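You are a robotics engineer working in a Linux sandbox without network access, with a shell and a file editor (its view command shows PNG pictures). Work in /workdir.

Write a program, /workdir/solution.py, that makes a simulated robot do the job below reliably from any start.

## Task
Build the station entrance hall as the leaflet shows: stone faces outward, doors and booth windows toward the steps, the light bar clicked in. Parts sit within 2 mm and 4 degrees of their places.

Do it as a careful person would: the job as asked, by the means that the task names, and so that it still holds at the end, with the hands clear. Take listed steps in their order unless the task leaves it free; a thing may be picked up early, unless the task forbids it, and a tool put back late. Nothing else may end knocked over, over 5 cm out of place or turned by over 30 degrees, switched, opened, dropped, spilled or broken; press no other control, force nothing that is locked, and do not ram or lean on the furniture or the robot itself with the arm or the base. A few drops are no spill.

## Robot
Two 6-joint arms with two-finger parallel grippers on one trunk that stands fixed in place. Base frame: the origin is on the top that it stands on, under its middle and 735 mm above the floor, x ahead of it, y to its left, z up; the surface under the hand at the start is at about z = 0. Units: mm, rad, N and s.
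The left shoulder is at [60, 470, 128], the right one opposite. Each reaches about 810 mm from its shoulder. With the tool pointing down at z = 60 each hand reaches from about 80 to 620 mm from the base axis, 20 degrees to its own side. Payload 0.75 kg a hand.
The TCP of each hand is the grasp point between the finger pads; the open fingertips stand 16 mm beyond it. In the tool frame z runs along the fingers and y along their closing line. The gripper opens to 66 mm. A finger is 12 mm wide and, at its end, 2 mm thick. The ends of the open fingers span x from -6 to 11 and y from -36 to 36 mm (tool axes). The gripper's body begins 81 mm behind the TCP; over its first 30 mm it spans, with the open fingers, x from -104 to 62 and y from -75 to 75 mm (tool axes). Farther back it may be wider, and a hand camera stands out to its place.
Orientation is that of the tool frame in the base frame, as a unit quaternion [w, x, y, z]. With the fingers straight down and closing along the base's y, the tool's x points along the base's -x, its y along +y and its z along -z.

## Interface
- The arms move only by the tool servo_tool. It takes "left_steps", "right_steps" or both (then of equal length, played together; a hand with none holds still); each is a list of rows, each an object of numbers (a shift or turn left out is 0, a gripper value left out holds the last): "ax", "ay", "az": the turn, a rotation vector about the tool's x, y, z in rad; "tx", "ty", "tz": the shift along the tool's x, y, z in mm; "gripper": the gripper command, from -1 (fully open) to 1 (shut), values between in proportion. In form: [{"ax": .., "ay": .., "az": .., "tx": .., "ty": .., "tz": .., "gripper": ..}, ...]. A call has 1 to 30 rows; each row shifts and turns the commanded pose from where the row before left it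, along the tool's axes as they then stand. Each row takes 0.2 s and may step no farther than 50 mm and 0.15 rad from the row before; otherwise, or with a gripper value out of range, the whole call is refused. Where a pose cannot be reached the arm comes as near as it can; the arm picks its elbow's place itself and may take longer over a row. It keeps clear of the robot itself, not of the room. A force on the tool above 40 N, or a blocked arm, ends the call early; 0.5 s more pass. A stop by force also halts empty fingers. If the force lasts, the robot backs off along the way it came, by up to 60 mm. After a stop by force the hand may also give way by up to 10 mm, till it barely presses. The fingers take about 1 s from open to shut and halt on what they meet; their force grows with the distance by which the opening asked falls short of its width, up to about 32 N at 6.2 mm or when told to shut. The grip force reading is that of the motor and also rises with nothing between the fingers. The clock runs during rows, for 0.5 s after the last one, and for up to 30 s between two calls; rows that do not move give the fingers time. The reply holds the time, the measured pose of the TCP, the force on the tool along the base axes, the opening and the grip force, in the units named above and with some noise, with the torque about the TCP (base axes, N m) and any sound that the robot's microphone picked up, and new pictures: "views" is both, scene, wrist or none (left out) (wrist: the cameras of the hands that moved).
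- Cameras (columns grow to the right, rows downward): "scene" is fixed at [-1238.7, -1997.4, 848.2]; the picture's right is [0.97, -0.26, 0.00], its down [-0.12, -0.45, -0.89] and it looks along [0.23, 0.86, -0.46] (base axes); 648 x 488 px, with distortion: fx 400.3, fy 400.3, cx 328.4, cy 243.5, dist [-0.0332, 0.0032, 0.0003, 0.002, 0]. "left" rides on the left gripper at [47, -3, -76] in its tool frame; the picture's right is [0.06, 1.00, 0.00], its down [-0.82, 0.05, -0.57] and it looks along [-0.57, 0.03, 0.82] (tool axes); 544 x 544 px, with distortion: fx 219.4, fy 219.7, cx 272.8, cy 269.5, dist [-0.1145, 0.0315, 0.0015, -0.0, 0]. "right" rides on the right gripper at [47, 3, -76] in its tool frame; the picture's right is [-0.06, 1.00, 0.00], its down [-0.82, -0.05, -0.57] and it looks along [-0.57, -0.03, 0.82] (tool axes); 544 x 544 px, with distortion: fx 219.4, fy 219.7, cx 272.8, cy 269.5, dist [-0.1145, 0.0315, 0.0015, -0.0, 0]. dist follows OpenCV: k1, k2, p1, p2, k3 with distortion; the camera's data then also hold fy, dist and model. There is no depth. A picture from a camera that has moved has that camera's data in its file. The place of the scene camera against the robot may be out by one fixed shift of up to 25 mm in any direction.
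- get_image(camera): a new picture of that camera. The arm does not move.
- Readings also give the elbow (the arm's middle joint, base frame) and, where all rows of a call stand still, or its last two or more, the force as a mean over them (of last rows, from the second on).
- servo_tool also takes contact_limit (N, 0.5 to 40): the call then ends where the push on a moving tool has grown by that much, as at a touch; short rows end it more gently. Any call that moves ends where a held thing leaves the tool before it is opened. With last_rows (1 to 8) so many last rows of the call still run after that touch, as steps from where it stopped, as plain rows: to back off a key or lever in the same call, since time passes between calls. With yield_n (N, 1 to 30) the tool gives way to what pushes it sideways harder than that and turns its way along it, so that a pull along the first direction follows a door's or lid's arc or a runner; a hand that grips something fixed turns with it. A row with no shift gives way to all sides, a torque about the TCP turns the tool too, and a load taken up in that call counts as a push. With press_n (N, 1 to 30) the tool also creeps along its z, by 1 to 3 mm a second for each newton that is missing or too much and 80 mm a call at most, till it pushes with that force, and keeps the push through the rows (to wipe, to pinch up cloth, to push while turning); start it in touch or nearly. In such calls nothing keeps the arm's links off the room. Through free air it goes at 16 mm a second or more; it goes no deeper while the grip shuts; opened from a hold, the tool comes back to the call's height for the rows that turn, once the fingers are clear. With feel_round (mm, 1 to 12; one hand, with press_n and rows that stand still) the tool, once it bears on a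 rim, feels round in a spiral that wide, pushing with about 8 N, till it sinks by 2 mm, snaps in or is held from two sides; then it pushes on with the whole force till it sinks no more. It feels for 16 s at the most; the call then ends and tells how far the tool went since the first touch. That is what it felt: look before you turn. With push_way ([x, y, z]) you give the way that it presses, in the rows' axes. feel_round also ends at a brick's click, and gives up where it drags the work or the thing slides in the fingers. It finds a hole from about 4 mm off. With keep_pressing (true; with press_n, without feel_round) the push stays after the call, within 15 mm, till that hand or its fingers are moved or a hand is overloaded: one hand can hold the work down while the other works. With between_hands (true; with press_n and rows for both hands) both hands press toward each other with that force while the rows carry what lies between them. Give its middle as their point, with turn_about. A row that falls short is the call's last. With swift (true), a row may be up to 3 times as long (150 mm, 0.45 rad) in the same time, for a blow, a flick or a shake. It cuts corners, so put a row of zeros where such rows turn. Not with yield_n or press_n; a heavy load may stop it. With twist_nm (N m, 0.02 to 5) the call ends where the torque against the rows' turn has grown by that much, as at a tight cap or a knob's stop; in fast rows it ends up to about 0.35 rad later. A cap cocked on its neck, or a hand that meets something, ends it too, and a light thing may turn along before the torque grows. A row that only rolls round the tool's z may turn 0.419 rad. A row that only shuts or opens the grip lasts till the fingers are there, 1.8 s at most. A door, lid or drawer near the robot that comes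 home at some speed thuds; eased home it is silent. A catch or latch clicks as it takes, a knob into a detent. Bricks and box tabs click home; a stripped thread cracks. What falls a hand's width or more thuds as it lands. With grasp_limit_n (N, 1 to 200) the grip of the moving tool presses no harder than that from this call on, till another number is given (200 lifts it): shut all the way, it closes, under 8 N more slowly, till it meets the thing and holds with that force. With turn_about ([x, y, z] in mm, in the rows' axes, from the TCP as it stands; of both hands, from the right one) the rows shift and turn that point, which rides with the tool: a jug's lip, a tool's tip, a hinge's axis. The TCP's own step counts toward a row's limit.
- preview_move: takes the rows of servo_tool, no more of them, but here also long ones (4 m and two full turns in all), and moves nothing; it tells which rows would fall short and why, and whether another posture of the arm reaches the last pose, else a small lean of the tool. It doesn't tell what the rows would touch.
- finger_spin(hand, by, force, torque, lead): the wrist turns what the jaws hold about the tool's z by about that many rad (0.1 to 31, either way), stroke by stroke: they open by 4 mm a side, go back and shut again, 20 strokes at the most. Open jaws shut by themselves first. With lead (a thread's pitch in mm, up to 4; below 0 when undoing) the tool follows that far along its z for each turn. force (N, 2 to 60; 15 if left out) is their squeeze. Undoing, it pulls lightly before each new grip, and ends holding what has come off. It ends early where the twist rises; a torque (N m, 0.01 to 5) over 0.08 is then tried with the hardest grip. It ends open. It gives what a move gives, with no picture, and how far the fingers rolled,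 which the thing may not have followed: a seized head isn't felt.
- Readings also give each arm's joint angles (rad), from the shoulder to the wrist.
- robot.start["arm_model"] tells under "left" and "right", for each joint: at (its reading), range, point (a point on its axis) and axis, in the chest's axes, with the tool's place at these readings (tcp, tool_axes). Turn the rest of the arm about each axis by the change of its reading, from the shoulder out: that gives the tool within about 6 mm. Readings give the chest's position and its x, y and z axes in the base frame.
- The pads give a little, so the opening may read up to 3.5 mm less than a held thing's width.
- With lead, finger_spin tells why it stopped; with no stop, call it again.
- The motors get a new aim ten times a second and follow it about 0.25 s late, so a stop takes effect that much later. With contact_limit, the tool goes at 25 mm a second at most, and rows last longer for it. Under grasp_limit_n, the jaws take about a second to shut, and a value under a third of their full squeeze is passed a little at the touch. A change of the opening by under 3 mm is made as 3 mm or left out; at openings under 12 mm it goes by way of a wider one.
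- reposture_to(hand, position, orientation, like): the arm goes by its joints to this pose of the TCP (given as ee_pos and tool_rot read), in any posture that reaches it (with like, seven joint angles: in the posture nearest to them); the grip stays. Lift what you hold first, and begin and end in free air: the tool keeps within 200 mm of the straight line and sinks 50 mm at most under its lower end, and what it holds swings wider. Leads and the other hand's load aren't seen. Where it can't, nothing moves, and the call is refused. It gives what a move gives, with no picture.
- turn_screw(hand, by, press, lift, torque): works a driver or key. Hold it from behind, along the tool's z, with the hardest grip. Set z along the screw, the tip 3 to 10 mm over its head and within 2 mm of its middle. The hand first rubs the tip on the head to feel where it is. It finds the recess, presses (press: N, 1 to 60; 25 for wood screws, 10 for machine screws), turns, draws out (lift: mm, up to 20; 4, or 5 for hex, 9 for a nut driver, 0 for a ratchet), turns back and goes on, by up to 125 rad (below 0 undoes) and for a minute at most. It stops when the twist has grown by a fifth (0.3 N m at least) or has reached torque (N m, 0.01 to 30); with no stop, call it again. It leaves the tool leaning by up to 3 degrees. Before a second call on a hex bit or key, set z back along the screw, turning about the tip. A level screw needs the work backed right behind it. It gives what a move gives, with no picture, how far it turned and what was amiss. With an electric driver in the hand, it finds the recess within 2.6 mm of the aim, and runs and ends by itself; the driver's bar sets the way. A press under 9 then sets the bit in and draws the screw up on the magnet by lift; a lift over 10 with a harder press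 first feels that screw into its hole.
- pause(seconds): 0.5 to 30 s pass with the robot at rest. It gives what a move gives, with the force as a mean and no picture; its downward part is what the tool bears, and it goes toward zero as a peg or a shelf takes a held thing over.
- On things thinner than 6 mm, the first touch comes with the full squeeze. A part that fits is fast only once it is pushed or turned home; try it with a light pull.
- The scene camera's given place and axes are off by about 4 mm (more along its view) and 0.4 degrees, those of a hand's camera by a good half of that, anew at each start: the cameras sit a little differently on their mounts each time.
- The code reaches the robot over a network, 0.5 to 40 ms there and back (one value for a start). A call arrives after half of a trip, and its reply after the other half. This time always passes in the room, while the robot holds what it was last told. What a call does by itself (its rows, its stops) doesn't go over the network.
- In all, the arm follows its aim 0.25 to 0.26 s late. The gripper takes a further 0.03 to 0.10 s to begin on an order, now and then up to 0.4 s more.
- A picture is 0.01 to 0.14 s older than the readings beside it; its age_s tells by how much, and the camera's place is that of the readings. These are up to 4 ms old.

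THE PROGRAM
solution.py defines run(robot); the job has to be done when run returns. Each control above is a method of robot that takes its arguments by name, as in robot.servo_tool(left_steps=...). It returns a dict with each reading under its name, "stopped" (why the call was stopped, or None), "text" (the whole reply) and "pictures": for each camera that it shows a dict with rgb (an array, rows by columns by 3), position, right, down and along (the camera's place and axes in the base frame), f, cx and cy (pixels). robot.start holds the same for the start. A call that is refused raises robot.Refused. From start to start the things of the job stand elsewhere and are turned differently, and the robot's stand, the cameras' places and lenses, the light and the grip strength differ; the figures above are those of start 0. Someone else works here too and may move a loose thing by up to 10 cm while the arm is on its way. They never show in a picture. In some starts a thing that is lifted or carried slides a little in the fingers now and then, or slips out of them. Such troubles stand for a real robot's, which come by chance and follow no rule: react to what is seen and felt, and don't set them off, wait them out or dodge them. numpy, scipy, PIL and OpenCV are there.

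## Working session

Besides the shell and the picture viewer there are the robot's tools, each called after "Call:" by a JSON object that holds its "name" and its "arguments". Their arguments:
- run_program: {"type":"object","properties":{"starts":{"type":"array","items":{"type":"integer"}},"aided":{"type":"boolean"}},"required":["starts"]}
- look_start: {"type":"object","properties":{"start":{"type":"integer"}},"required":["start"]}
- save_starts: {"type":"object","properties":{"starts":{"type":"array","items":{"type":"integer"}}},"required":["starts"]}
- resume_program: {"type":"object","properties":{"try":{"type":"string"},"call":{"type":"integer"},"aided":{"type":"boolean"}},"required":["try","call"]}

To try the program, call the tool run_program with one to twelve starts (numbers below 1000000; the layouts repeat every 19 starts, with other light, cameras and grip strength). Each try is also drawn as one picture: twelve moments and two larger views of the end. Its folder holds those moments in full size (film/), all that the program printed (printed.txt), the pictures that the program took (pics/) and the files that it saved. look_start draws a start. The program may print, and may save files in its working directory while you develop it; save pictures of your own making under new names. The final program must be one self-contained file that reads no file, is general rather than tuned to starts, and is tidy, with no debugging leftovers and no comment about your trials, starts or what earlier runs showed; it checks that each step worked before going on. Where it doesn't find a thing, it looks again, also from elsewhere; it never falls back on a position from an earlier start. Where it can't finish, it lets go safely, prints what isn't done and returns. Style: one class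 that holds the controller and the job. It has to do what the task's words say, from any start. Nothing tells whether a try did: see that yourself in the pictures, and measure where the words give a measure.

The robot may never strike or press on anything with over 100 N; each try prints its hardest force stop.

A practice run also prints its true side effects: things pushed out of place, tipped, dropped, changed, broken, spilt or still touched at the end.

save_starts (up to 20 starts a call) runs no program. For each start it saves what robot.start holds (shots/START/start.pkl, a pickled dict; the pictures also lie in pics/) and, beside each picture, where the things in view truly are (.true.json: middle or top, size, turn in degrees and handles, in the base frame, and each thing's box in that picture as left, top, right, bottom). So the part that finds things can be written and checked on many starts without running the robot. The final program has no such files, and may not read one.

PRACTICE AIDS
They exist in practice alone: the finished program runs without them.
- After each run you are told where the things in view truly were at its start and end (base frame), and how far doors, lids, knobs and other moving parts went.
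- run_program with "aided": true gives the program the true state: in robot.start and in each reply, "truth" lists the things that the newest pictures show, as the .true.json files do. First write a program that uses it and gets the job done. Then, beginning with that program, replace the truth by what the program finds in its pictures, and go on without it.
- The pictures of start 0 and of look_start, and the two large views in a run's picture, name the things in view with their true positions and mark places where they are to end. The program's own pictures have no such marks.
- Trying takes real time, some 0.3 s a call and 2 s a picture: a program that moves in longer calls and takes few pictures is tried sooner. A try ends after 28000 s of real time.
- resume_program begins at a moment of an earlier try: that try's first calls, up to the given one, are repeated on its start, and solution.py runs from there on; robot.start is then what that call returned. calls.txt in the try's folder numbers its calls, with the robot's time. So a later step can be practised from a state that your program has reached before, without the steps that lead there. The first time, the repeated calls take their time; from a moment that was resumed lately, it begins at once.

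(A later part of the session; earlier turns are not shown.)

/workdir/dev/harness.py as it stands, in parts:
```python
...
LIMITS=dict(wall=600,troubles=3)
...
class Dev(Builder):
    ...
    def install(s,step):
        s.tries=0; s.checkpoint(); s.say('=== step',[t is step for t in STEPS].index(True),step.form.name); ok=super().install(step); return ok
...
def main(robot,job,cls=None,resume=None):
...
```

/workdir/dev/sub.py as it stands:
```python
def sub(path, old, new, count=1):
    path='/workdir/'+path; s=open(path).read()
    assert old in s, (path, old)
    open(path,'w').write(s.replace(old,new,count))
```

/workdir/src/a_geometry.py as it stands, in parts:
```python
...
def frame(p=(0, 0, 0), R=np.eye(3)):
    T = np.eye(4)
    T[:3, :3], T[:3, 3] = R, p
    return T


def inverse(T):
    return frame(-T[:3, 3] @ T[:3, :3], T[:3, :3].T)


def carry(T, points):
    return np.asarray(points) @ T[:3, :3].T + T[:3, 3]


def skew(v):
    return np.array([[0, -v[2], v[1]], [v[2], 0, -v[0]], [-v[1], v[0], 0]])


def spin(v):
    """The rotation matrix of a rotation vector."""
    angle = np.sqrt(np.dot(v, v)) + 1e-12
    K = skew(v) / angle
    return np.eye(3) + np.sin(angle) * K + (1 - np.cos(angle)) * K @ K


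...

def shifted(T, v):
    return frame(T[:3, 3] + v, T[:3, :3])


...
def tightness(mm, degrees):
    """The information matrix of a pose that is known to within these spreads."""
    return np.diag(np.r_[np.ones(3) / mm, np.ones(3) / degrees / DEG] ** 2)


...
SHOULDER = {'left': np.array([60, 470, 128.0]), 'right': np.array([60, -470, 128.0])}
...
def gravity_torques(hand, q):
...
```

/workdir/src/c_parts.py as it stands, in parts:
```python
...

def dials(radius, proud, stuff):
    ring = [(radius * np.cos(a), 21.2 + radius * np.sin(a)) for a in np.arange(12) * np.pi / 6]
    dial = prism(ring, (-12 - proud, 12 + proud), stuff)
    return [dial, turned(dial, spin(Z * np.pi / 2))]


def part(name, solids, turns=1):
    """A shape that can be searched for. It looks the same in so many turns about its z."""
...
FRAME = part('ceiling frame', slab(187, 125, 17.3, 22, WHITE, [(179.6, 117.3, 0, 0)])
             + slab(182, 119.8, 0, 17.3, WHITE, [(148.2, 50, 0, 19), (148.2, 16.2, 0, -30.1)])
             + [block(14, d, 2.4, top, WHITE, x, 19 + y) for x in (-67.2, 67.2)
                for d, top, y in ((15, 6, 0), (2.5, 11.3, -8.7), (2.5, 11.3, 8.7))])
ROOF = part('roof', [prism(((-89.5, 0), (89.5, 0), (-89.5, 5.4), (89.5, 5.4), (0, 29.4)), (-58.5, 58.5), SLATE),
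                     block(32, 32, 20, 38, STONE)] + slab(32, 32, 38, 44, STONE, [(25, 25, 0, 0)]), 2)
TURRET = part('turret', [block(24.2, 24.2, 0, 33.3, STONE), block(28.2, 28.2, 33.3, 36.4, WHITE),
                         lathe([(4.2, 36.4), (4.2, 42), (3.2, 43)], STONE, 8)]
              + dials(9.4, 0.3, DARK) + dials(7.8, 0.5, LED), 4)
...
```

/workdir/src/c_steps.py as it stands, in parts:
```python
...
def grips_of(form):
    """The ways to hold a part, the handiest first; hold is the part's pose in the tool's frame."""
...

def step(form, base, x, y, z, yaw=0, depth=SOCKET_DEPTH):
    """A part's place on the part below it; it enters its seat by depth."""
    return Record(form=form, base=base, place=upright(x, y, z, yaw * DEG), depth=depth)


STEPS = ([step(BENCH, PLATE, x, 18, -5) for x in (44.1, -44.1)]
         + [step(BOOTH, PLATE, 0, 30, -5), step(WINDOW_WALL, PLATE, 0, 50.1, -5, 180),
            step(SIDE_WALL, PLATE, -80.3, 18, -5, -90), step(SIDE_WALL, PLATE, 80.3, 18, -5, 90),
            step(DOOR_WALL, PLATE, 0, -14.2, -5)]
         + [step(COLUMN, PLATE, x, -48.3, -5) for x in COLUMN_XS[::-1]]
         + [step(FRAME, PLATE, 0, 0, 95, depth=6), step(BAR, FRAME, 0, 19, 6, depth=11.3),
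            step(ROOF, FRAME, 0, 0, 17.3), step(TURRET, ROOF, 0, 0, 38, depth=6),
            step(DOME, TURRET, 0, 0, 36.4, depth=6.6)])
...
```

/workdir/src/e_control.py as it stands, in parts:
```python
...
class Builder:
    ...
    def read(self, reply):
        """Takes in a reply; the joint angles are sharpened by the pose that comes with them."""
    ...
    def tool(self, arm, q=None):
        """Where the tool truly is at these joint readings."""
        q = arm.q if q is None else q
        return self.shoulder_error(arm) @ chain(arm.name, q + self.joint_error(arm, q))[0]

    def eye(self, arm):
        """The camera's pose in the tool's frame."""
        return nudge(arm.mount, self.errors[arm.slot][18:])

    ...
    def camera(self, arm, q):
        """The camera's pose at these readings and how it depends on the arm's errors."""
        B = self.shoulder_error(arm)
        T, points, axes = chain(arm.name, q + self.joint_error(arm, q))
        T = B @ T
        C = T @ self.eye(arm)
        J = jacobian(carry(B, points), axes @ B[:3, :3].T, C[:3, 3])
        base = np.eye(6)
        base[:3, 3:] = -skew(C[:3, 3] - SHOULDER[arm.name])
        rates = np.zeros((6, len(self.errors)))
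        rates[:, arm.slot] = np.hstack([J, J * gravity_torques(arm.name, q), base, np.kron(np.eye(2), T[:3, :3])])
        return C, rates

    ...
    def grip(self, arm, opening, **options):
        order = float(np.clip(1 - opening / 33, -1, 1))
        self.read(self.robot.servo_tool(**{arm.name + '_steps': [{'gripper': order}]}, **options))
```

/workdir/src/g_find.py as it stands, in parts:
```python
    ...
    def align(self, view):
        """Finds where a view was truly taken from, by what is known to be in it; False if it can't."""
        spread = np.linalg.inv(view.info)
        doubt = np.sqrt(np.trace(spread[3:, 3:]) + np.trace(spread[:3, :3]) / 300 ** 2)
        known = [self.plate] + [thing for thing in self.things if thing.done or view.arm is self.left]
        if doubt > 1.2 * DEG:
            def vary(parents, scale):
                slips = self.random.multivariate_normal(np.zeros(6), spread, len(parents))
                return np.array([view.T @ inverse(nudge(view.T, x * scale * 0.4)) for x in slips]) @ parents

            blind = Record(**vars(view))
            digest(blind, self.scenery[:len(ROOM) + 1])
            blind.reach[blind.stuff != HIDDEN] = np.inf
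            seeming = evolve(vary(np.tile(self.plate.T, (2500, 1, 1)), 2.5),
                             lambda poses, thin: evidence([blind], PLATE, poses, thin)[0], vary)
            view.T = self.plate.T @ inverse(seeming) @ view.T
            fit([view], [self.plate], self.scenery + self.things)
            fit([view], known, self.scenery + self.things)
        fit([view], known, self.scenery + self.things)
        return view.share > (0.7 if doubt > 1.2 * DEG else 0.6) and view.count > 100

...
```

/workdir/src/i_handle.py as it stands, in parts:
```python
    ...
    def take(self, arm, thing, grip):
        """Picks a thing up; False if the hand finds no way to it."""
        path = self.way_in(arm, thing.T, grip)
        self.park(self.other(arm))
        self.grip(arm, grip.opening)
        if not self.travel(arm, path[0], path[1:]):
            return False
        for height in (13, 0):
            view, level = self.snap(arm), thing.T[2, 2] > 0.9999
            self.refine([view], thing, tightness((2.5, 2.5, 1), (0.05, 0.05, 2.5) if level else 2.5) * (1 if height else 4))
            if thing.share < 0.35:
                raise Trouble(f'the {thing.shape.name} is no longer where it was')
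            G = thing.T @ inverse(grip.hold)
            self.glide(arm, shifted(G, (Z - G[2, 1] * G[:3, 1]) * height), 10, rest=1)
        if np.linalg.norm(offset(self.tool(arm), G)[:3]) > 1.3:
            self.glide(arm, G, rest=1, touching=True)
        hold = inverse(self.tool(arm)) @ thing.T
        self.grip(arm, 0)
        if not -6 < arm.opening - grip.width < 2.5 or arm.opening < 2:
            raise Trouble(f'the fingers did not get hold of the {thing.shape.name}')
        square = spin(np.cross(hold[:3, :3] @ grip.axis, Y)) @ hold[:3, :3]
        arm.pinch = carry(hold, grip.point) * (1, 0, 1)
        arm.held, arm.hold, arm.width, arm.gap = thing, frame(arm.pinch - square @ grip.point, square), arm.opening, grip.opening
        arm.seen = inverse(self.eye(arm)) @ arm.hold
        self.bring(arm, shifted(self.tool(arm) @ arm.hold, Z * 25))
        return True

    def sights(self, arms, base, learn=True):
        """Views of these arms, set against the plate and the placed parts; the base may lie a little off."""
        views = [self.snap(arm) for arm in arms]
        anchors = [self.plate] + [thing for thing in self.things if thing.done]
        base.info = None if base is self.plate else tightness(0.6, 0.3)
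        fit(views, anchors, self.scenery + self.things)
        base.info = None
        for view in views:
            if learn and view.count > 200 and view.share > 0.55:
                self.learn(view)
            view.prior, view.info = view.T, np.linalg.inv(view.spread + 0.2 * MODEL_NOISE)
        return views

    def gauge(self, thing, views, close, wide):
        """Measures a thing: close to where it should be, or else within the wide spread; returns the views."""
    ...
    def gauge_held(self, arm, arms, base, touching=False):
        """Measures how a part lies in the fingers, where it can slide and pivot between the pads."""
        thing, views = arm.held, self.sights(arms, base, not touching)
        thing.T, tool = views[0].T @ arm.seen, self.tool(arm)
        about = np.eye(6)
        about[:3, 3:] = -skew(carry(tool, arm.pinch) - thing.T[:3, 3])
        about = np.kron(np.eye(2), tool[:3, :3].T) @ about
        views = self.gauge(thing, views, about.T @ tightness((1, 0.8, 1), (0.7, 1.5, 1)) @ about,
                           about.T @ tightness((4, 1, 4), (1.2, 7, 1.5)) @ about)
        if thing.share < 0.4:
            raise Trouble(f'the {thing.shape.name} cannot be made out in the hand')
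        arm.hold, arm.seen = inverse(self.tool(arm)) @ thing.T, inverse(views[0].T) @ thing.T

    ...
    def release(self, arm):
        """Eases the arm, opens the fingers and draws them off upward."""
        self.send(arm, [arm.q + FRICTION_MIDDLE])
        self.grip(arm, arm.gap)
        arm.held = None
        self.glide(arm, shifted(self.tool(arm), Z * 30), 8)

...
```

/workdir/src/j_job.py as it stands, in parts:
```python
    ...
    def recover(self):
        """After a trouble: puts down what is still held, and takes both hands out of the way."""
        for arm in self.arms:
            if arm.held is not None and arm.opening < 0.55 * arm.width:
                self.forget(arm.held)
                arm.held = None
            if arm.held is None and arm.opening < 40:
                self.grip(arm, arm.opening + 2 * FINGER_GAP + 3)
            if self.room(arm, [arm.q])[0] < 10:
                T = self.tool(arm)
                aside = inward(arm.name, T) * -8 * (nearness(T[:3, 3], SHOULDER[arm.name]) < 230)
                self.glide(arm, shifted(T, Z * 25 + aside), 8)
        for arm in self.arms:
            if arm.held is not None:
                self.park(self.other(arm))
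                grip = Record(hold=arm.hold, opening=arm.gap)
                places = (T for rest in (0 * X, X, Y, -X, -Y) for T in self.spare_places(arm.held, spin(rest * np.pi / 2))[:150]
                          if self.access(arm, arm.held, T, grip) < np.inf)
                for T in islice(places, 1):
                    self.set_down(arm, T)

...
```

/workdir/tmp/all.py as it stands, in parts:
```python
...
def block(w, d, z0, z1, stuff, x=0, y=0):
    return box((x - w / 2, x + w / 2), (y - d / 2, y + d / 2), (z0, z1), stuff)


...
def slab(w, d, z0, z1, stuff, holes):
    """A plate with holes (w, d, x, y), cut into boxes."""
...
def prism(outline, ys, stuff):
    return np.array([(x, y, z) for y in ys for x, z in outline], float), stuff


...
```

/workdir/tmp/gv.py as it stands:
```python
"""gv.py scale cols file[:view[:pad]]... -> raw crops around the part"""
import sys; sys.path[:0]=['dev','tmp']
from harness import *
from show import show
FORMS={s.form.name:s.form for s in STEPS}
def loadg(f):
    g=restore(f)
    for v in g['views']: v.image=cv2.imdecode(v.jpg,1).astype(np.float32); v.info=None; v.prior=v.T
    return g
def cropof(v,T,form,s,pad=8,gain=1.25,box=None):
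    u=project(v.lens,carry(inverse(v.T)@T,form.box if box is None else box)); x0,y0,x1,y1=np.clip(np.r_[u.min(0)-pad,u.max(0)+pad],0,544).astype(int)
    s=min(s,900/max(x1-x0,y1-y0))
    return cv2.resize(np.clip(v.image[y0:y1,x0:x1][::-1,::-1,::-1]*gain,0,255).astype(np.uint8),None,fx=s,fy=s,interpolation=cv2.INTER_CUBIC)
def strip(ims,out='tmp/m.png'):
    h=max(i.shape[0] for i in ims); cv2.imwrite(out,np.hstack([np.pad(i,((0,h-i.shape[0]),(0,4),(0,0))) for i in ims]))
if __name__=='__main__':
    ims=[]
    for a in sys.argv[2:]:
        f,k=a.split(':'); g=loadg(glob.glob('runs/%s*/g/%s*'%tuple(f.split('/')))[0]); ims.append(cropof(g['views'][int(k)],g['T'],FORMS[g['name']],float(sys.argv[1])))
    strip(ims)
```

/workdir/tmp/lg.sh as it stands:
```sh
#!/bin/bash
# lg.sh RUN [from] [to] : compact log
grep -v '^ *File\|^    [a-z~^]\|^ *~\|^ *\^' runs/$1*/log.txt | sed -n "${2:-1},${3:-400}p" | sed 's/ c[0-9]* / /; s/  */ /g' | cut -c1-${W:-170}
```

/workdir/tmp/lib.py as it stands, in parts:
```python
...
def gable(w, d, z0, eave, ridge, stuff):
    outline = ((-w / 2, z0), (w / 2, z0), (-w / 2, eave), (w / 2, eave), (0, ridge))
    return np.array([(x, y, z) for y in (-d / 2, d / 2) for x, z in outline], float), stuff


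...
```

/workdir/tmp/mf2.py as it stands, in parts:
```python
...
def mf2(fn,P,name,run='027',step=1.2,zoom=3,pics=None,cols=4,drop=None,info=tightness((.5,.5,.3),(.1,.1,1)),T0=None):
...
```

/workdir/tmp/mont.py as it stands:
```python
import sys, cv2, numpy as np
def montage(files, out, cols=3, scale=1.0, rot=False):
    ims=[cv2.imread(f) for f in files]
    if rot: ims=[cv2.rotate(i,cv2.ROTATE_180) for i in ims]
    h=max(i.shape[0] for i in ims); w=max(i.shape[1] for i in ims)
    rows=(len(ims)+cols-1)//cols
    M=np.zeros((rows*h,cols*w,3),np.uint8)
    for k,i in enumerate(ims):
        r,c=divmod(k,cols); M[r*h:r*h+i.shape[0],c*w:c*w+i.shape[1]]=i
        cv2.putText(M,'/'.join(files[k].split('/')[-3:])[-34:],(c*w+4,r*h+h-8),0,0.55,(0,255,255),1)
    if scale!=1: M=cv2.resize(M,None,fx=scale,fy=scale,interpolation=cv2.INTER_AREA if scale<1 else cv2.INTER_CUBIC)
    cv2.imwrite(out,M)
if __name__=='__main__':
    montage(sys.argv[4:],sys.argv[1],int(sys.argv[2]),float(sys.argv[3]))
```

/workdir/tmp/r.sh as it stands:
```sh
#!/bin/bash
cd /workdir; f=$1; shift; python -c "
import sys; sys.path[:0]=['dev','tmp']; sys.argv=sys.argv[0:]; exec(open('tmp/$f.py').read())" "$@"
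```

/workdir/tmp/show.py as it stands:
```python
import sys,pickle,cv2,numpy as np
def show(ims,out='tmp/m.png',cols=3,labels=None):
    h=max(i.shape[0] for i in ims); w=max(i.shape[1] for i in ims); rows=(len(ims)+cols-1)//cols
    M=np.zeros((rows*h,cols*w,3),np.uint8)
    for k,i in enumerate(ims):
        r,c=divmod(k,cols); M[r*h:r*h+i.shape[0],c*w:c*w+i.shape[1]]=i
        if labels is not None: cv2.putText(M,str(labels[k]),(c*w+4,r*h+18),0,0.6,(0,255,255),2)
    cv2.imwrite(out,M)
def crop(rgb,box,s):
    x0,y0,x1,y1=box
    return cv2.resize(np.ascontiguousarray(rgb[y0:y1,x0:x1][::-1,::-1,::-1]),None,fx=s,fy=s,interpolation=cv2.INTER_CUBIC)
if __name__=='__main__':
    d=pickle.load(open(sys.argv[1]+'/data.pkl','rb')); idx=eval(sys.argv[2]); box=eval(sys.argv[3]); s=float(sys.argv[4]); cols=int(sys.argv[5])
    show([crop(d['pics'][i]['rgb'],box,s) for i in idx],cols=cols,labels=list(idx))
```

View /workdir/tmp/m.png

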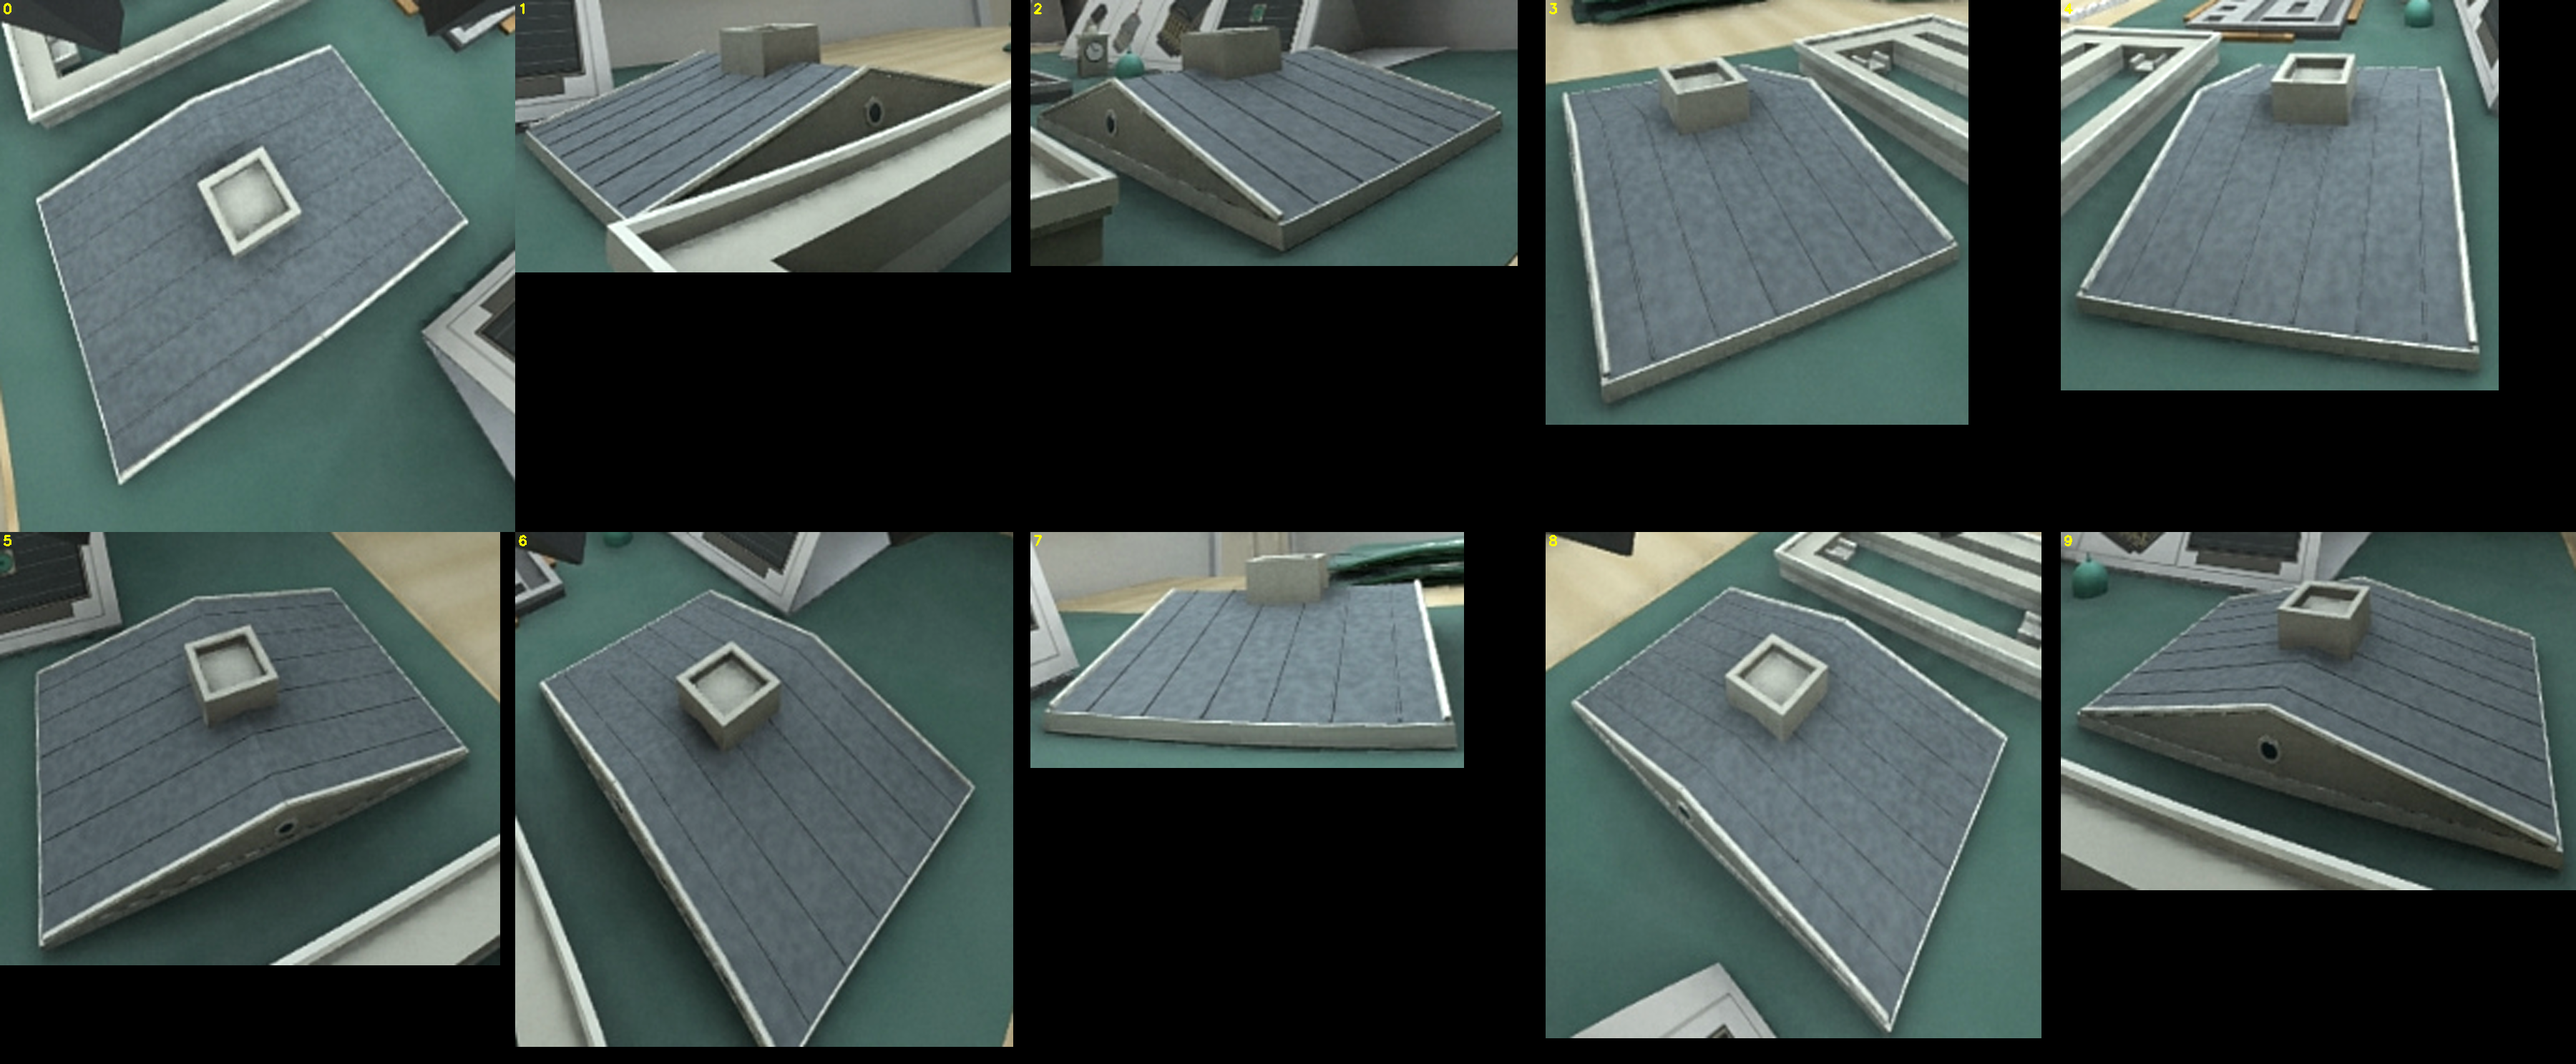

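```bash
cd /workdir; cat > tmp/t2.py <<'EOF'
from mf2 import *
def fn(p):
    S=[block(2*p.L,2*p.D,0,p.h,STONE),
       prism(((-p.l,p.h-.5),(p.l,p.h-.5),(-p.l,p.e),(p.l,p.e),(0,p.r)),(-p.d,p.d),SLATE)]
    for s in(-1,1):
        S.append(prism(((-p.l2,p.h-.5),(p.l2,p.h-.5),(-p.l2,p.e2),(p.l2,p.e2),(0,p.r2)),(s*p.d1,s*p.d2),STONE))
    return S+[block(p.w,p.w,20,p.f,STONE)]+slab(p.w,p.w,p.f,p.t,STONE,[(p.o,p.o,0,0)])
P=dict(L=89.5,D=58.3,h=5.6,l=88.5,e=(5.9,.1),r=29.8,d=(56.5,.01),l2=88,e2=7,r2=31,d1=56,d2=58.2,w=32,f=37.5,t=43.9,o=24.8)
b,V,L=mf2(fn,P,'roof',step=2.,zoom=2,pics=[2,4,7,5])
EOF
cat tmp/mfit.py | head -30; bash tmp/r.sh t2
```

```text
"""parametric model fit; groups = [(views, T, others)], one pose per group"""
import sys; sys.path[:0]=['dev','tmp']
from harness import *
from show import show
def build(fn,names,x):
    S=fn(Record(**dict(zip(names,x)))); return S,np.vstack([c for c,_ in S])
def bary(S,s):
    o=0;E=[]
    for c,_ in S:
        h=ConvexHull(c); E+=[(o+t[i],o+t[(i+1)%3]) for t in h.simplices for i in range(3)]; o+=len(c)
    E=np.unique(np.sort(E,1),axis=0); A,B=s.corners[E[:,0]],s.corners[E[:,1]]; D=B-A
    t=np.clip(((s.points[:,None]-A)*D).sum(2)/(D*D).sum(1),0,1); d=np.linalg.norm(A+t[...,None]*D-s.points[:,None],axis=2)+1-np.abs(s.along@D.T)/np.linalg.norm(s.along,axis=1)[:,None]/np.linalg.norm(D,axis=1); k=d.argmin(1)
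    return E[k],t[np.arange(len(k)),k]
def mfit(fn,P,groups,info=tightness((3,3,.3),(.2,.2,3)),step=1.,zoom=4):
    names=list(P); x0=np.array([v[0] if isinstance(v,tuple) else v for v in P.values()],float); sd=np.array([v[1] if isinstance(v,tuple) else 1. for v in P.values()]); x=x0.copy()
    B=[body(None,T,info) for _,T,_ in groups]
    for it,(reach,sg) in enumerate([(4,2),(4,1.5),(4,1.5),(4,1.2),(3,1),(3,.8),(3,.7),(3,.6),(3,.6)]):
        S,C=build(fn,names,x); s=shape(S,step); E,t=bary(S,s); dC=np.array([(build(fn,names,x+e*.01)[1]-C)/.01 for e in np.eye(len(x))]); dP=dC[:,E[:,0]]*(1-t)[:,None]+dC[:,E[:,1]]*t[:,None]
        n=len(x); N=n+6*len(B); H=np.zeros((N,N)); g=np.zeros(N); w0=1/sd**2*(1e4 if it<2 else 1); H[:n,:n]=np.diag(w0); g[:n]=(x0-x)*w0; L=[]
        for i,((V,_,others),b) in enumerate(zip(groups,B)):
            b.shape=s; sl=slice(n+6*i,n+6*i+6); H[sl,sl]+=b.info; g[sl]+=b.info@offset(b.prior,b.T)
            for v in V:
                l=outline(v,b,others)
                if not len(l.uv): continue
                L.append(find_edges(l,reach)); l.miss,l.weight=agreement(l,inverse(v.T)@b.T,sg); G=l.gain@v.T[:3,:3].T; J=np.zeros((len(G),N))
                J[:,sl]=np.c_[G,np.cross(carry(b.T,l.points)-b.T[:3,3],G)]; J[:,:n]=np.einsum('pnk,nk->np',dP[:,l.index],G@b.T[:3,:3]); W=J.T*l.weight/.5; H+=W@J; g+=W@l.miss
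        st=np.linalg.solve(H,g); x+=st[:n]
        for i,b in enumerate(B): b.T=nudge(b.T,st[n+6*i:n+6*i+6])
    e=np.sqrt(np.diag(np.linalg.inv(H)))[:n]
    print(' '.join('%s=%.2f%s'%(k,v,'?' if q>.3 else '') for k,v,q in zip(names,x,e)),'| shares',np.round([l.weight.mean() for l in L],2),[s6(offset(b.T,b.prior)) for b in B][:3])
L=89.81 D=58.62 h=5.59 l=89.92 e=5.65 r=30.01 d=56.50 l2=88.63 e2=6.85 r2=30.31 d1=56.54 d2=58.25 w=32.03 f=36.96 t=43.33 o=25.00 
 shares [0.91 0.86 0.81 0.85 0.87 0.88 0.88 0.76 0.89 0.88] rms 0.28
 foot [ 429.96 -451.23    9.42] yaw -90.0 truth [430.0, -450.0, 31.0] -90.0 [179.0, 117.0, 44.0] cam moves [1.5 0.6 2.2 0.5 0.9 1.1 0.6 1.1 1.7 1.1]
{70: [67, 71, 63], 72: [155, 163, 155], 112: [92, 105, 109]}
```

View /workdir/tmp/m.png

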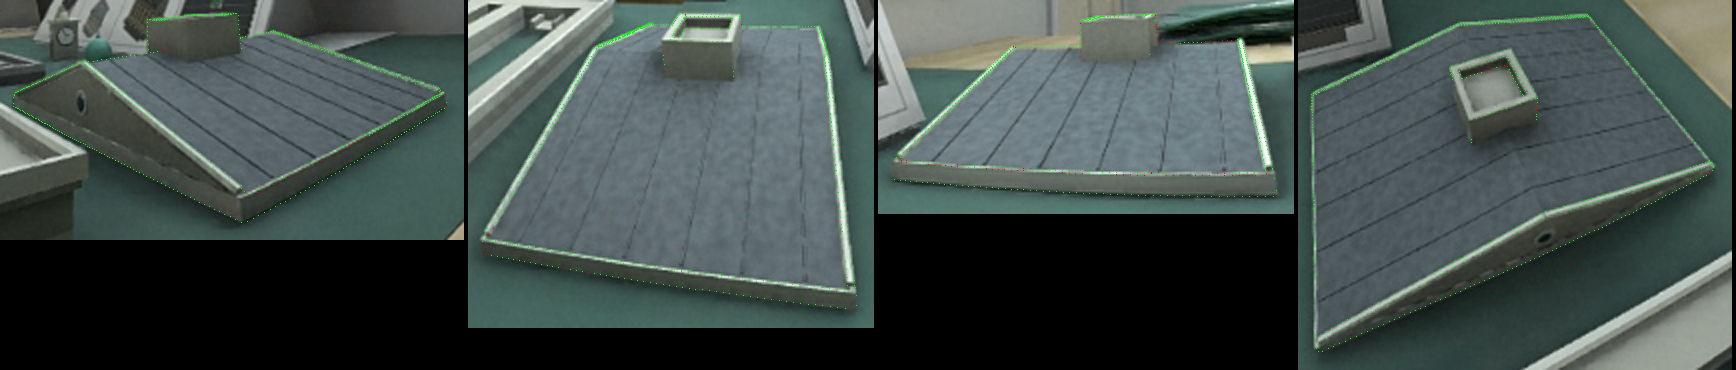

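```bash
cd /workdir; cat > tmp/e.py <<'EOF'
import sys; sys.path[:0]=['dev']
from sub import sub
P='src/c_parts.py'
s=open(P).read()
a=s.index('ROOF = part'); b=s.index('TURRET = part')
s=s[:a]+'''ROOF = part('roof', [block(179.3, 117.1, 0, 6, STONE), gable(6.1, 30.4, (-56.5, 56.5), SLATE),
                     gable(7.2, 30.8, (-58.3, -56.5), STONE), gable(7.2, 30.8, (56.5, 58.3), STONE),
                     block(32, 32, 20, 37.5, STONE)] + slab(32, 32, 37.5, 43.8, STONE, [(25, 25, 0, 0)]), 2)
'''+s[b:]
s=s.replace('''def dials(''','''def gable(eave, ridge, ys, stuff):
    return prism(((-88.7, 5), (88.7, 5), (-88.7, eave), (88.7, eave), (0, ridge)), ys, stuff)


def dials(''')
open(P,'w').write(s)
sub('src/c_steps.py',"step(ROOF, FRAME, 0, 0, 17.3), step(TURRET, ROOF, 0, 0, 38, depth=6)","step(ROOF, FRAME, 0, 0, 17.3, depth=4.7), step(TURRET, ROOF, 0, 0, 37.5, depth=6.3)")
sub('src/g_find.py',"view.count > 100","view.count > 25")
H='src/i_handle.py'
sub(H,"view.count > 200","view.count > 50")
sub(H,"tightness((2.5, 2.5, 1), (0.05, 0.05, 2.5) if level else 2.5)","tightness((2, 2, 0.7), (0.05, 0.05, 2) if level else 2.5)")
sub(H,"""        square = spin(np.cross(hold[:3, :3] @ grip.axis, Y)) @ hold[:3, :3]
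        arm.pinch = carry(hold, grip.point) * (1, 0, 1)
        arm.held, arm.hold, arm.width, arm.gap = thing, frame(arm.pinch - square @ grip.point, square), arm.opening, grip.opening
        arm.seen = inverse(self.eye(arm)) @ arm.hold
""","""        arm.held, arm.hold, arm.width, arm.grip = thing, squared(hold, grip), arm.opening, grip
        arm.seen = inverse(self.eye(arm)) @ arm.hold
""")
sub(H,"""        thing.T, tool = views[0].T @ arm.seen, self.tool(arm)
        about = np.eye(6)
        about[:3, 3:] = -skew(carry(tool, arm.pinch) - thing.T[:3, 3])
        about = np.kron(np.eye(2), tool[:3, :3].T) @ about
        views = self.gauge(thing, views, about.T @ tightness((1, 0.8, 1), (0.7, 1.5, 1)) @ about,
                           about.T @ tightness((4, 1, 4), (1.2, 7, 1.5)) @ about)
""","""        tool = views[0].T @ inverse(self.eye(arm))
        thing.T = tool @ squared(self.eye(arm) @ arm.seen, arm.grip)
        pads = lever(carry(thing.T, arm.grip.point), thing.T) @ np.kron(np.eye(2), tool[:3, :3])
        camera = lever(views[0].T[:3, 3], thing.T)
        close, wide = (np.linalg.inv(pads @ np.linalg.inv(info) @ pads.T + camera @ np.linalg.inv(views[0].info) @ camera.T)
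                       for info in (tightness((1, 0.35, 1), (0.5, 1.5, 0.35)), tightness((4, 0.5, 4), (0.8, 7, 0.5))))
        views = self.gauge(thing, views, close, wide)
""")
sub(H,"self.grip(arm, arm.gap)","self.grip(arm, arm.grip.opening)")
sub('src/j_job.py',"opening=arm.gap","opening=arm.grip.opening")
sub('src/a_geometry.py',"def shifted(",'''def lever(centre, T):
    """The matrix that turns a nudge about the centre into a nudge of T."""
    return np.block([[np.eye(3), -skew(T[:3, 3] - centre)], [np.zeros((3, 3)), np.eye(3)]])


def shifted(''')
sub('src/e_control.py',"""        base = np.eye(6)
        base[:3, 3:] = -skew(C[:3, 3] - SHOULDER[arm.name])
""","")
sub('src/e_control.py',"""np.hstack([J, J * gravity_torques(arm.name, q), base, np.kron(np.eye(2), T[:3, :3])])""",
"""np.hstack([J, J * gravity_torques(arm.name, q), lever(SHOULDER[arm.name], C),
                                        np.kron(np.eye(2), T[:3, :3])])""")
sub('src/c_steps.py',"def step(",'''def squared(hold, grip):
    """A part's pose in the tool's frame once the flat pads have centred and squared it."""
    R = spin(np.cross(hold[:3, :3] @ grip.axis, Y)) @ hold[:3, :3]
    return frame(carry(hold, grip.point) * (1, 0, 1) - R @ grip.point, R)


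def step(''')
EOF
python tmp/e.py
cat > solution.py <<'EOF'
import sys; sys.path.insert(0,'/workdir/dev')
from harness import *
def job(b):
    LIMITS['wall']=2500
    for step in STEPS[5:14]:
        if not b.install(step): break
def run(robot): main(robot,job,resume=('026_start10',286))
EOF
python -c "
import sys; sys.path[:0]=['dev']
from harness import *
for s in STEPS[::1]: print(s.form.name,len(grips_of(s.form)),len(s.form.points),len(s.form.planes),end='; ')"
```

```text
bench 418 260 36; bench 418 260 36; booth 864 248 24; window wall 68 1985 102; side wall 376 518 30; side wall 376 518 30; door wall 68 2021 102; column 776 772 88; column 776 772 88; column 776 772 88; column 776 772 88; column 776 772 88; column 776 772 88; ceiling frame 24 2588 102; light bar 216 548 60; roof 126 1328 57; turret 776 360 86; dome 864 262 100; 
```

Call:
{"name": "resume_program", "arguments": {"try": "026_start10", "call": 286, "aided": true}}

```text
start 10: the program ran to its end; ended at 664 s after 179 calls; force stops 0; side effects: none; picture: runs/028_start10/film.png
truly, at the start (base frame, mm): window wall middle [405.0, 35.0, 59.0], turned -90.0 degrees; door wall middle [350.0, 35.0, 59.0], turned -90.0 degrees; short side wall middle [295.0, 85.0, 59.0], turned -90.0 degrees; double bench middle [151.0, -40.0, 9.0], turned 2.0 degrees; short side wall middle [295.0, -15.0, 59.0], turned -90.0 degrees; double bench middle [115.0, -336.0, 9.0], turned -47.0 degrees; ticket booth middle [117.0, 28.0, 18.0], turned -178.0 degrees; column middle [235.0, 135.0, 62.0], turned -90.0 degrees; column middle [235.0, 95.0, 62.0], turned -90.0 degrees; column middle [235.0, 55.0, 62.0], turned -90.0 degrees; column middle [235.0, 15.0, 62.0], turned -90.0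 degrees; column middle [235.0, -25.0, 62.0], turned -90.0 degrees; column middle [235.0, -65.0, 62.0], turned -90.0 degrees; ceiling frame middle [275.0, -435.0, 20.0], turned -90.0 degrees; gabled roof middle [430.0, -450.0, 31.0], turned -90.0 degrees; clock turret middle [474.0, -186.0, 31.0], turned -12.0 degrees
truly, at the end (base frame, mm): window wall middle [402.0, -200.0, 66.0], turned 90.0 degrees; door wall middle [338.0, -200.0, 66.0], turned -90.0 degrees; short side wall middle [371.0, -280.0, 66.0], turned 0.0 degrees; short side wall middle [370.0, -119.0, 66.0], turned -180.0 degrees; column middle [235.0, 135.0, 62.0], turned -90.0 degrees; column middle [235.0, 95.0, 62.0], turned -90.0 degrees; column middle [235.0, 55.0, 62.0], turned -90.0 degrees; column middle [235.0, 15.0, 62.0], turned -90.0 degrees; column middle [170.0, -252.0, 53.0], turned 3.0 degrees; column middle [304.0, -280.0, 69.0], turned -180.0 degrees; ceiling frame middle [275.0, -435.0, 20.0], turned -90.0 degrees; gabled roof middle [430.0, -450.0, 31.0], turned -90.0 degrees; light bar middle [128.0, -170.0, 4.0], turned 83.0 degrees; stepped podium middle [343.0, -200.0, 15.0], turned -90.0 degrees; green project board middle [450.0, -200.0, 8.0], turned -90.0 degrees; entrance hall leaflet middle [607.0, -200.0, 142.0], turned -90.0 degrees
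KeyboardInterrupt: too many troubles
```

```bash
cd /workdir; bash tmp/lg.sh 028 | grep -v 'bring' | cut -c1-150 | head -90
```

```text
#286 414s === step 5 side wall
#289 420s take right side wall point [ 0 0 92] axis [-0. -1. -0.] cost 0.4 tool z [ 0.02 0.34 -0.94] x [-0.04 -0.94 -0.34]
#293 426s refine share 0.70 n 56 [-0.9 -0.5 -0.0 | 0.0 0.0 -1.1]
#295 427s refine share 0.62 n 73 [0.2 0.3 0.1 | 0.0 0.0 0.3]
#299 431s taken opening 4.3 [-0.6 0.0 3.6 | -0.0 -0.3 0.0]
#306 446s gauge n 87 0.40/0.4(0.7) 0.49/0.7(4.7) *0.65/1.7(13.5) change [-2.0 -0.5 -12.8 | -0.1 1.5 -0.7] cams 1.1/0.79 1.8/0.77
 at (359.9 -280.4 70.7) yaw -1.4 tilt 1.9 truth [ 360. -280. 71.] -1 2 goal [-11.2 1.6 4.7 | 1.3 1.3 -1.5]
#310 450s gauge n 65 *0.63/1.3(0.8) 0.64/1.3(1.0) 0.51/1.5(3.2) change [-0.8 -0.6 -0.2 | -0.1 0.8 -0.1] cams 0.8/0.77 1.5/0.75
 at (368.8 -282.1 72.7) yaw 0.9 tilt 1.3 truth [ 369. -281. 73.] 1 1 goal [-2.5 -1.7 6.7 | -0.0 1.3 0.9]
#317 456s gauge n 60 0.67/1.1(1.0) 0.71/1.1(1.2) *0.70/1.3(1.4) change [-1.1 0.5 0.9 | 0.8 0.8 1.1] cams 0.5/0.76 1.3/0.76
 at (369.7 -280.1 66.8) yaw 1.3 tilt 1.3 truth [ 370. -280. 66.] 0 1 goal [-1.1 1.0 0.8 | 0.9 0.9 1.3]
#322 460s gauge n 85 *0.82/1.5(0.7) 0.82/1.5(1.0) 0.80/1.5(0.8) change [-0.6 -0.1 0.1 | 0.3 0.1 -0.1] cams 0.8/0.80 1.4/0.78
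 at (369.5 -280.6 66.1) yaw -0.1 tilt 0.3 truth [ 370. -280. 66.] 0 0 goal [-0.6 -0.1 0.1 | 0.3 0.1 -0.1]
#322 460s === step 6 door wall
#325 469s take right door wall point [ 0 0 92] axis [-0. -1. -0.] cost 0.4 tool z [ 0.02 0.34 -0.94] x [-0.04 -0.94 -0.34]
#329 474s refine share 0.84 n 115 [-1.0 1.6 -0.7 | 0.0 0.0 -0.4]
#331 475s refine share 0.82 n 123 [0.2 1.4 -0.2 | 0.0 0.0 -0.0]
#334 479s taken opening 4.6 [0.2 0.0 -0.9 | -0.0 0.1 -0.0]
#340 491s gauge n 169 *0.63/0.1(3.7) 0.66/0.2(4.3) 0.57/0.7(11.4) change [-0.6 -3.3 1.9 | 0.2 0.1 -0.2] cams 1.7/0.65 0.4/0.80
 at (325.2 -206.1 81.5) yaw -91.1 tilt 1.1 truth [ 326. -207. 82.] -91 1 goal [-12.8 -4.5 15.6 | 1.1 -0.0 -1.1]
#344 495s gauge n 194 *0.74/0.4(1.1) 0.75/0.5(1.2) 0.75/0.5(1.2) change [0.1 -1.0 0.1 | -0.1 -0.2 -0.2] cams 1.0/0.63 0.8/0.83
 at (340.2 -201.5 74.7) yaw -90.1 tilt 0.2 truth [ 341. -201. 75.] -90 0 goal [2.2 -1.8 8.7 | -0.1 0.1 -0.1]
#353 503s gauge n 186 *0.75/0.7(1.0) 0.76/0.7(1.0) 0.76/0.7(1.0) change [-0.6 -0.7 -0.0 | -0.2 0.3 -0.2] cams 1.0/0.64 0.6/0.80
 at (338.5 -200.1 65.9) yaw -90.1 tilt 0.1 truth [ 339. -199. 66.] -90 1 goal [0.6 -0.1 -0.1 | 0.0 0.1 -0.1]
#358 509s gauge n 228 *0.80/0.7(1.1) 0.68/0.9(4.6) 0.68/1.2(2.8) change [0.2 -0.1 -0.1 | 0.1 -0.6 -0.2] cams 1.0/0.63 0.6/0.82
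 at (337.5 -200.1 65.9) yaw -90.2 tilt 0.6 truth [ 338. -200. 66.] -90 0 goal [0.2 -0.1 -0.1 | 0.1 -0.6 -0.2]
#358 509s === step 7 column
#361 517s take right column point [ 0 0 97] axis [0. 1. 0.] cost 0.1 tool z [ 0.01 0.17 -0.98] x [0.03 0.98 0.17]
#365 526s refine share 0.76 n 26 [0.5 -0.4 -0.1 | 0.0 0.0 -0.8]
#367 527s refine share 0.69 n 30 [0.1 -0.1 0.1 | 0.0 0.0 -0.3]
#370 530s taken opening 12.7 [-0.9 0.0 -0.3 | -0.0 0.0 0.0]
#377 546s gauge n 51 *0.62/3.6(2.0) 0.64/3.5(2.0) 0.63/3.8(2.1) change [2.0 -0.6 1.1 | -0.1 -0.7 0.1] cams 1.1/0.67 1.5/0.79
 at (303.5 -279.9 83.6) yaw 179.8 tilt 0.3 truth [ 304. -280. 83.] 180 1 goal [-0.1 0.7 14.6 | 0.3 -0.1 -0.2]
#381 549s gauge n 51 *0.63/3.6(0.5) 0.63/3.4(0.6) 0.59/3.8(1.4) change [-0.0 -0.5 0.1 | -0.1 0.0 0.0] cams 0.5/0.68 1.5/0.78
 at (302.2 -280.3 77.4) yaw 179.8 tilt 0.4 truth [ 302. -280. 76.] 180 0 goal [-1.9 0.1 8.4 | 0.0 0.5 -0.2]
#396 562s gauge n 48 0.37/2.8(2.1) 0.59/3.5(9.8) *0.69/3.7(10.1) change [-10.0 -1.7 1.1 | -1.1 5.6 -0.5] cams 0.6/0.66 1.4/0.80
 at (300.2 -283.0 76.3) yaw 179.1 tilt 5.9 truth [ 301. -283. 76.] 180 5 goal [-8.9 -3.8 7.5 | -1.5 5.7 -0.8]
#404 569s gauge n 40 *0.56/3.2(4.5) 0.60/3.3(4.5) 0.55/3.5(4.8) change [-4.5 -2.1 0.5 | -1.1 2.6 -0.1] cams 0.3/0.72 1.3/0.80
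 at (305.3 -279.0 70.0) yaw -179.5 tilt 2.0 truth [ 306. -279. 69.] -179 2 goal [0.0 1.9 1.0 | 0.8 1.8 0.5]
#409 574s gauge n 65 *0.73/3.8(0.6) 0.73/3.8(0.6) 0.72/3.8(0.8) change [-0.0 0.2 0.1 | -0.2 0.2 0.1] cams 0.5/0.75 1.3/0.79
 at (303.8 -279.9 69.1) yaw -179.9 tilt 0.3 truth [ 304. -280. 69.] -180 0 goal [-0.0 0.2 0.1 | -0.2 0.2 0.1]
#409 574s === step 8 column
#412 583s take right column point [ 0 0 97] axis [0. 1. 0.] cost 0.0 tool z [ 0. 0. -1.] x [0.01 1. 0. ]
#417 594s refine share 0.81 n 33 [0.4 -0.5 0.4 | 0.0 0.0 -1.6]
#419 595s refine share 0.77 n 39 [-0.0 -0.1 0.1 | 0.0 0.0 -0.2]
#423 599s taken opening 11.5 [2.3 0.0 -3.6 | -0.0 0.7 -0.0]
#430 614s gauge n 42 *0.44/2.8(1.3) 0.42/2.9(1.8) 0.44/3.0(1.9) change [0.1 -0.4 1.2 | -0.2 -0.2 -0.0] cams 0.4/0.83 1.0/0.76
 at (303.5 -249.4 86.1) yaw 89.8 tilt 0.2 truth [ 304. -249. 86.] 90 1 goal [-0.4 -1.1 17.1 | 0.2 0.2 -0.2]
#434 618s gauge n 42 *0.40/2.9(0.5) 0.39/2.9(1.8) 0.40/3.0(1.6) change [0.5 0.2 0.1 | 0.2 -0.4 -0.0] cams 0.5/0.81 1.0/0.78
 at (304.4 -248.2 77.2) yaw 89.8 tilt 0.6 truth [ 305. -248. 77.] 90 1 goal [0.9 0.4 8.2 | 0.5 -0.2 -0.2]
#439 622s gauge n 38 *0.38/2.7(0.8) 0.38/2.7(1.9) 0.37/3.0(2.9) change [-0.4 -0.8 0.4 | -0.3 0.1 -0.0] cams 0.3/0.79 0.9/0.76
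 at (305.3 -248.6 69.5) yaw 89.9 tilt 0.1 truth [ 305. -248. 69.] 89 1 goal [1.4 -0.6 0.5 | -0.1 0.1 -0.1]
Trying again: the column cannot be made out in the hand.
#442 631s set down at [ 174. -274. 0.] up [0. 0. 1.]
#445 638s gauge n 30 *0.27/0.6(1.8) 0.25/0.4(9.1) 0.13/0.7(40.5) change [-1.8 -0.6 -0.3 | -0.2 1.6 -0.0] cams 0.0/0.00
 at (173.1 -273.1 74.6) yaw -176.7 tilt 0.8 truth [ 174. -274. 76.] -177 1
Trying again: the column cannot be made out in the hand.
#445 638s set down at [ 174. -252. 0.] up [0. 0. 1.]
#448 645s gauge n 33 *0.62/3.0(1.7) 0.59/3.0(1.7) 0.64/2.8(2.5) change [1.7 1.0 -0.3 | 0.6 -0.8 0.0] cams 0.5/0.86
 at (174.6 -252.5 69.8) yaw 3.0 tilt 1.4 truth [ 174. -252. 71.] 2 2
#459 658s inspect column merit 0.69 share 0.66 at (169.5 -252.2 53.0) yaw 2.7 tilt 0.0 truth [ 170. -252. 53.] 3 0
#459 658s take right column point [ 0 0 97] axis [1. 0. 0.] cost 0.0 tool z [ 0. 0. -1.] x [0. 1. 0.]
#463 662s refine share 0.60 n 29 [0.1 0.4 -0.1 | 0.0 0.0 0.1]
#465 664s refine share 0.33 n 37 [0.1 -0.3 -0.1 | 0.0 0.0 -0.0]
Trying again: the column is no longer where it was.
Traceback (most recent call last):
KeyboardInterrupt: too many troubles
#465 664s END wall 342 rss 343 MB
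```

```bash
cd /workdir; ls runs/028_start10/o | tr '\n' ' '; python tmp/mont.py tmp/m.png 4 0.75 runs/028_start10/o/{0306_gauge_r,0306_gauge_l,0434_gauge_r,0434_gauge_l,0445_gauge_r,0465_take_r,0381_gauge_r,0381_gauge_l}.jpg
```

```text
0293_take_r.jpg 0295_take_r.jpg 0306_gauge_l.jpg 0306_gauge_r.jpg 0310_gauge_l.jpg 0310_gauge_r.jpg 0317_gauge_l.jpg 0317_gauge_r.jpg 0322_gauge_l.jpg 0322_gauge_r.jpg 0329_take_r.jpg 0331_take_r.jpg 0340_gauge_l.jpg 0340_gauge_r.jpg 0344_gauge_l.jpg 0344_gauge_r.jpg 0353_gauge_l.jpg 0353_gauge_r.jpg 0358_gauge_l.jpg 0358_gauge_r.jpg 0365_take_r.jpg 0367_take_r.jpg 0377_gauge_l.jpg 0377_gauge_r.jpg 0381_gauge_l.jpg 0381_gauge_r.jpg 0396_gauge_l.jpg 0396_gauge_r.jpg 0404_gauge_l.jpg 0404_gauge_r.jpg 0409_gauge_l.jpg 0409_gauge_r.jpg 0417_take_r.jpg 0419_take_r.jpg 0430_gauge_l.jpg 0430_gauge_r.jpg 0434_gauge_l.jpg 0434_gauge_r.jpg 0439_gauge_l.jpg 0439_gauge_r.jpg 0445_gauge_r.jpg 0448_gauge_r.jpg 0463_take_r.jpg 0465_take_r.jpg 
```

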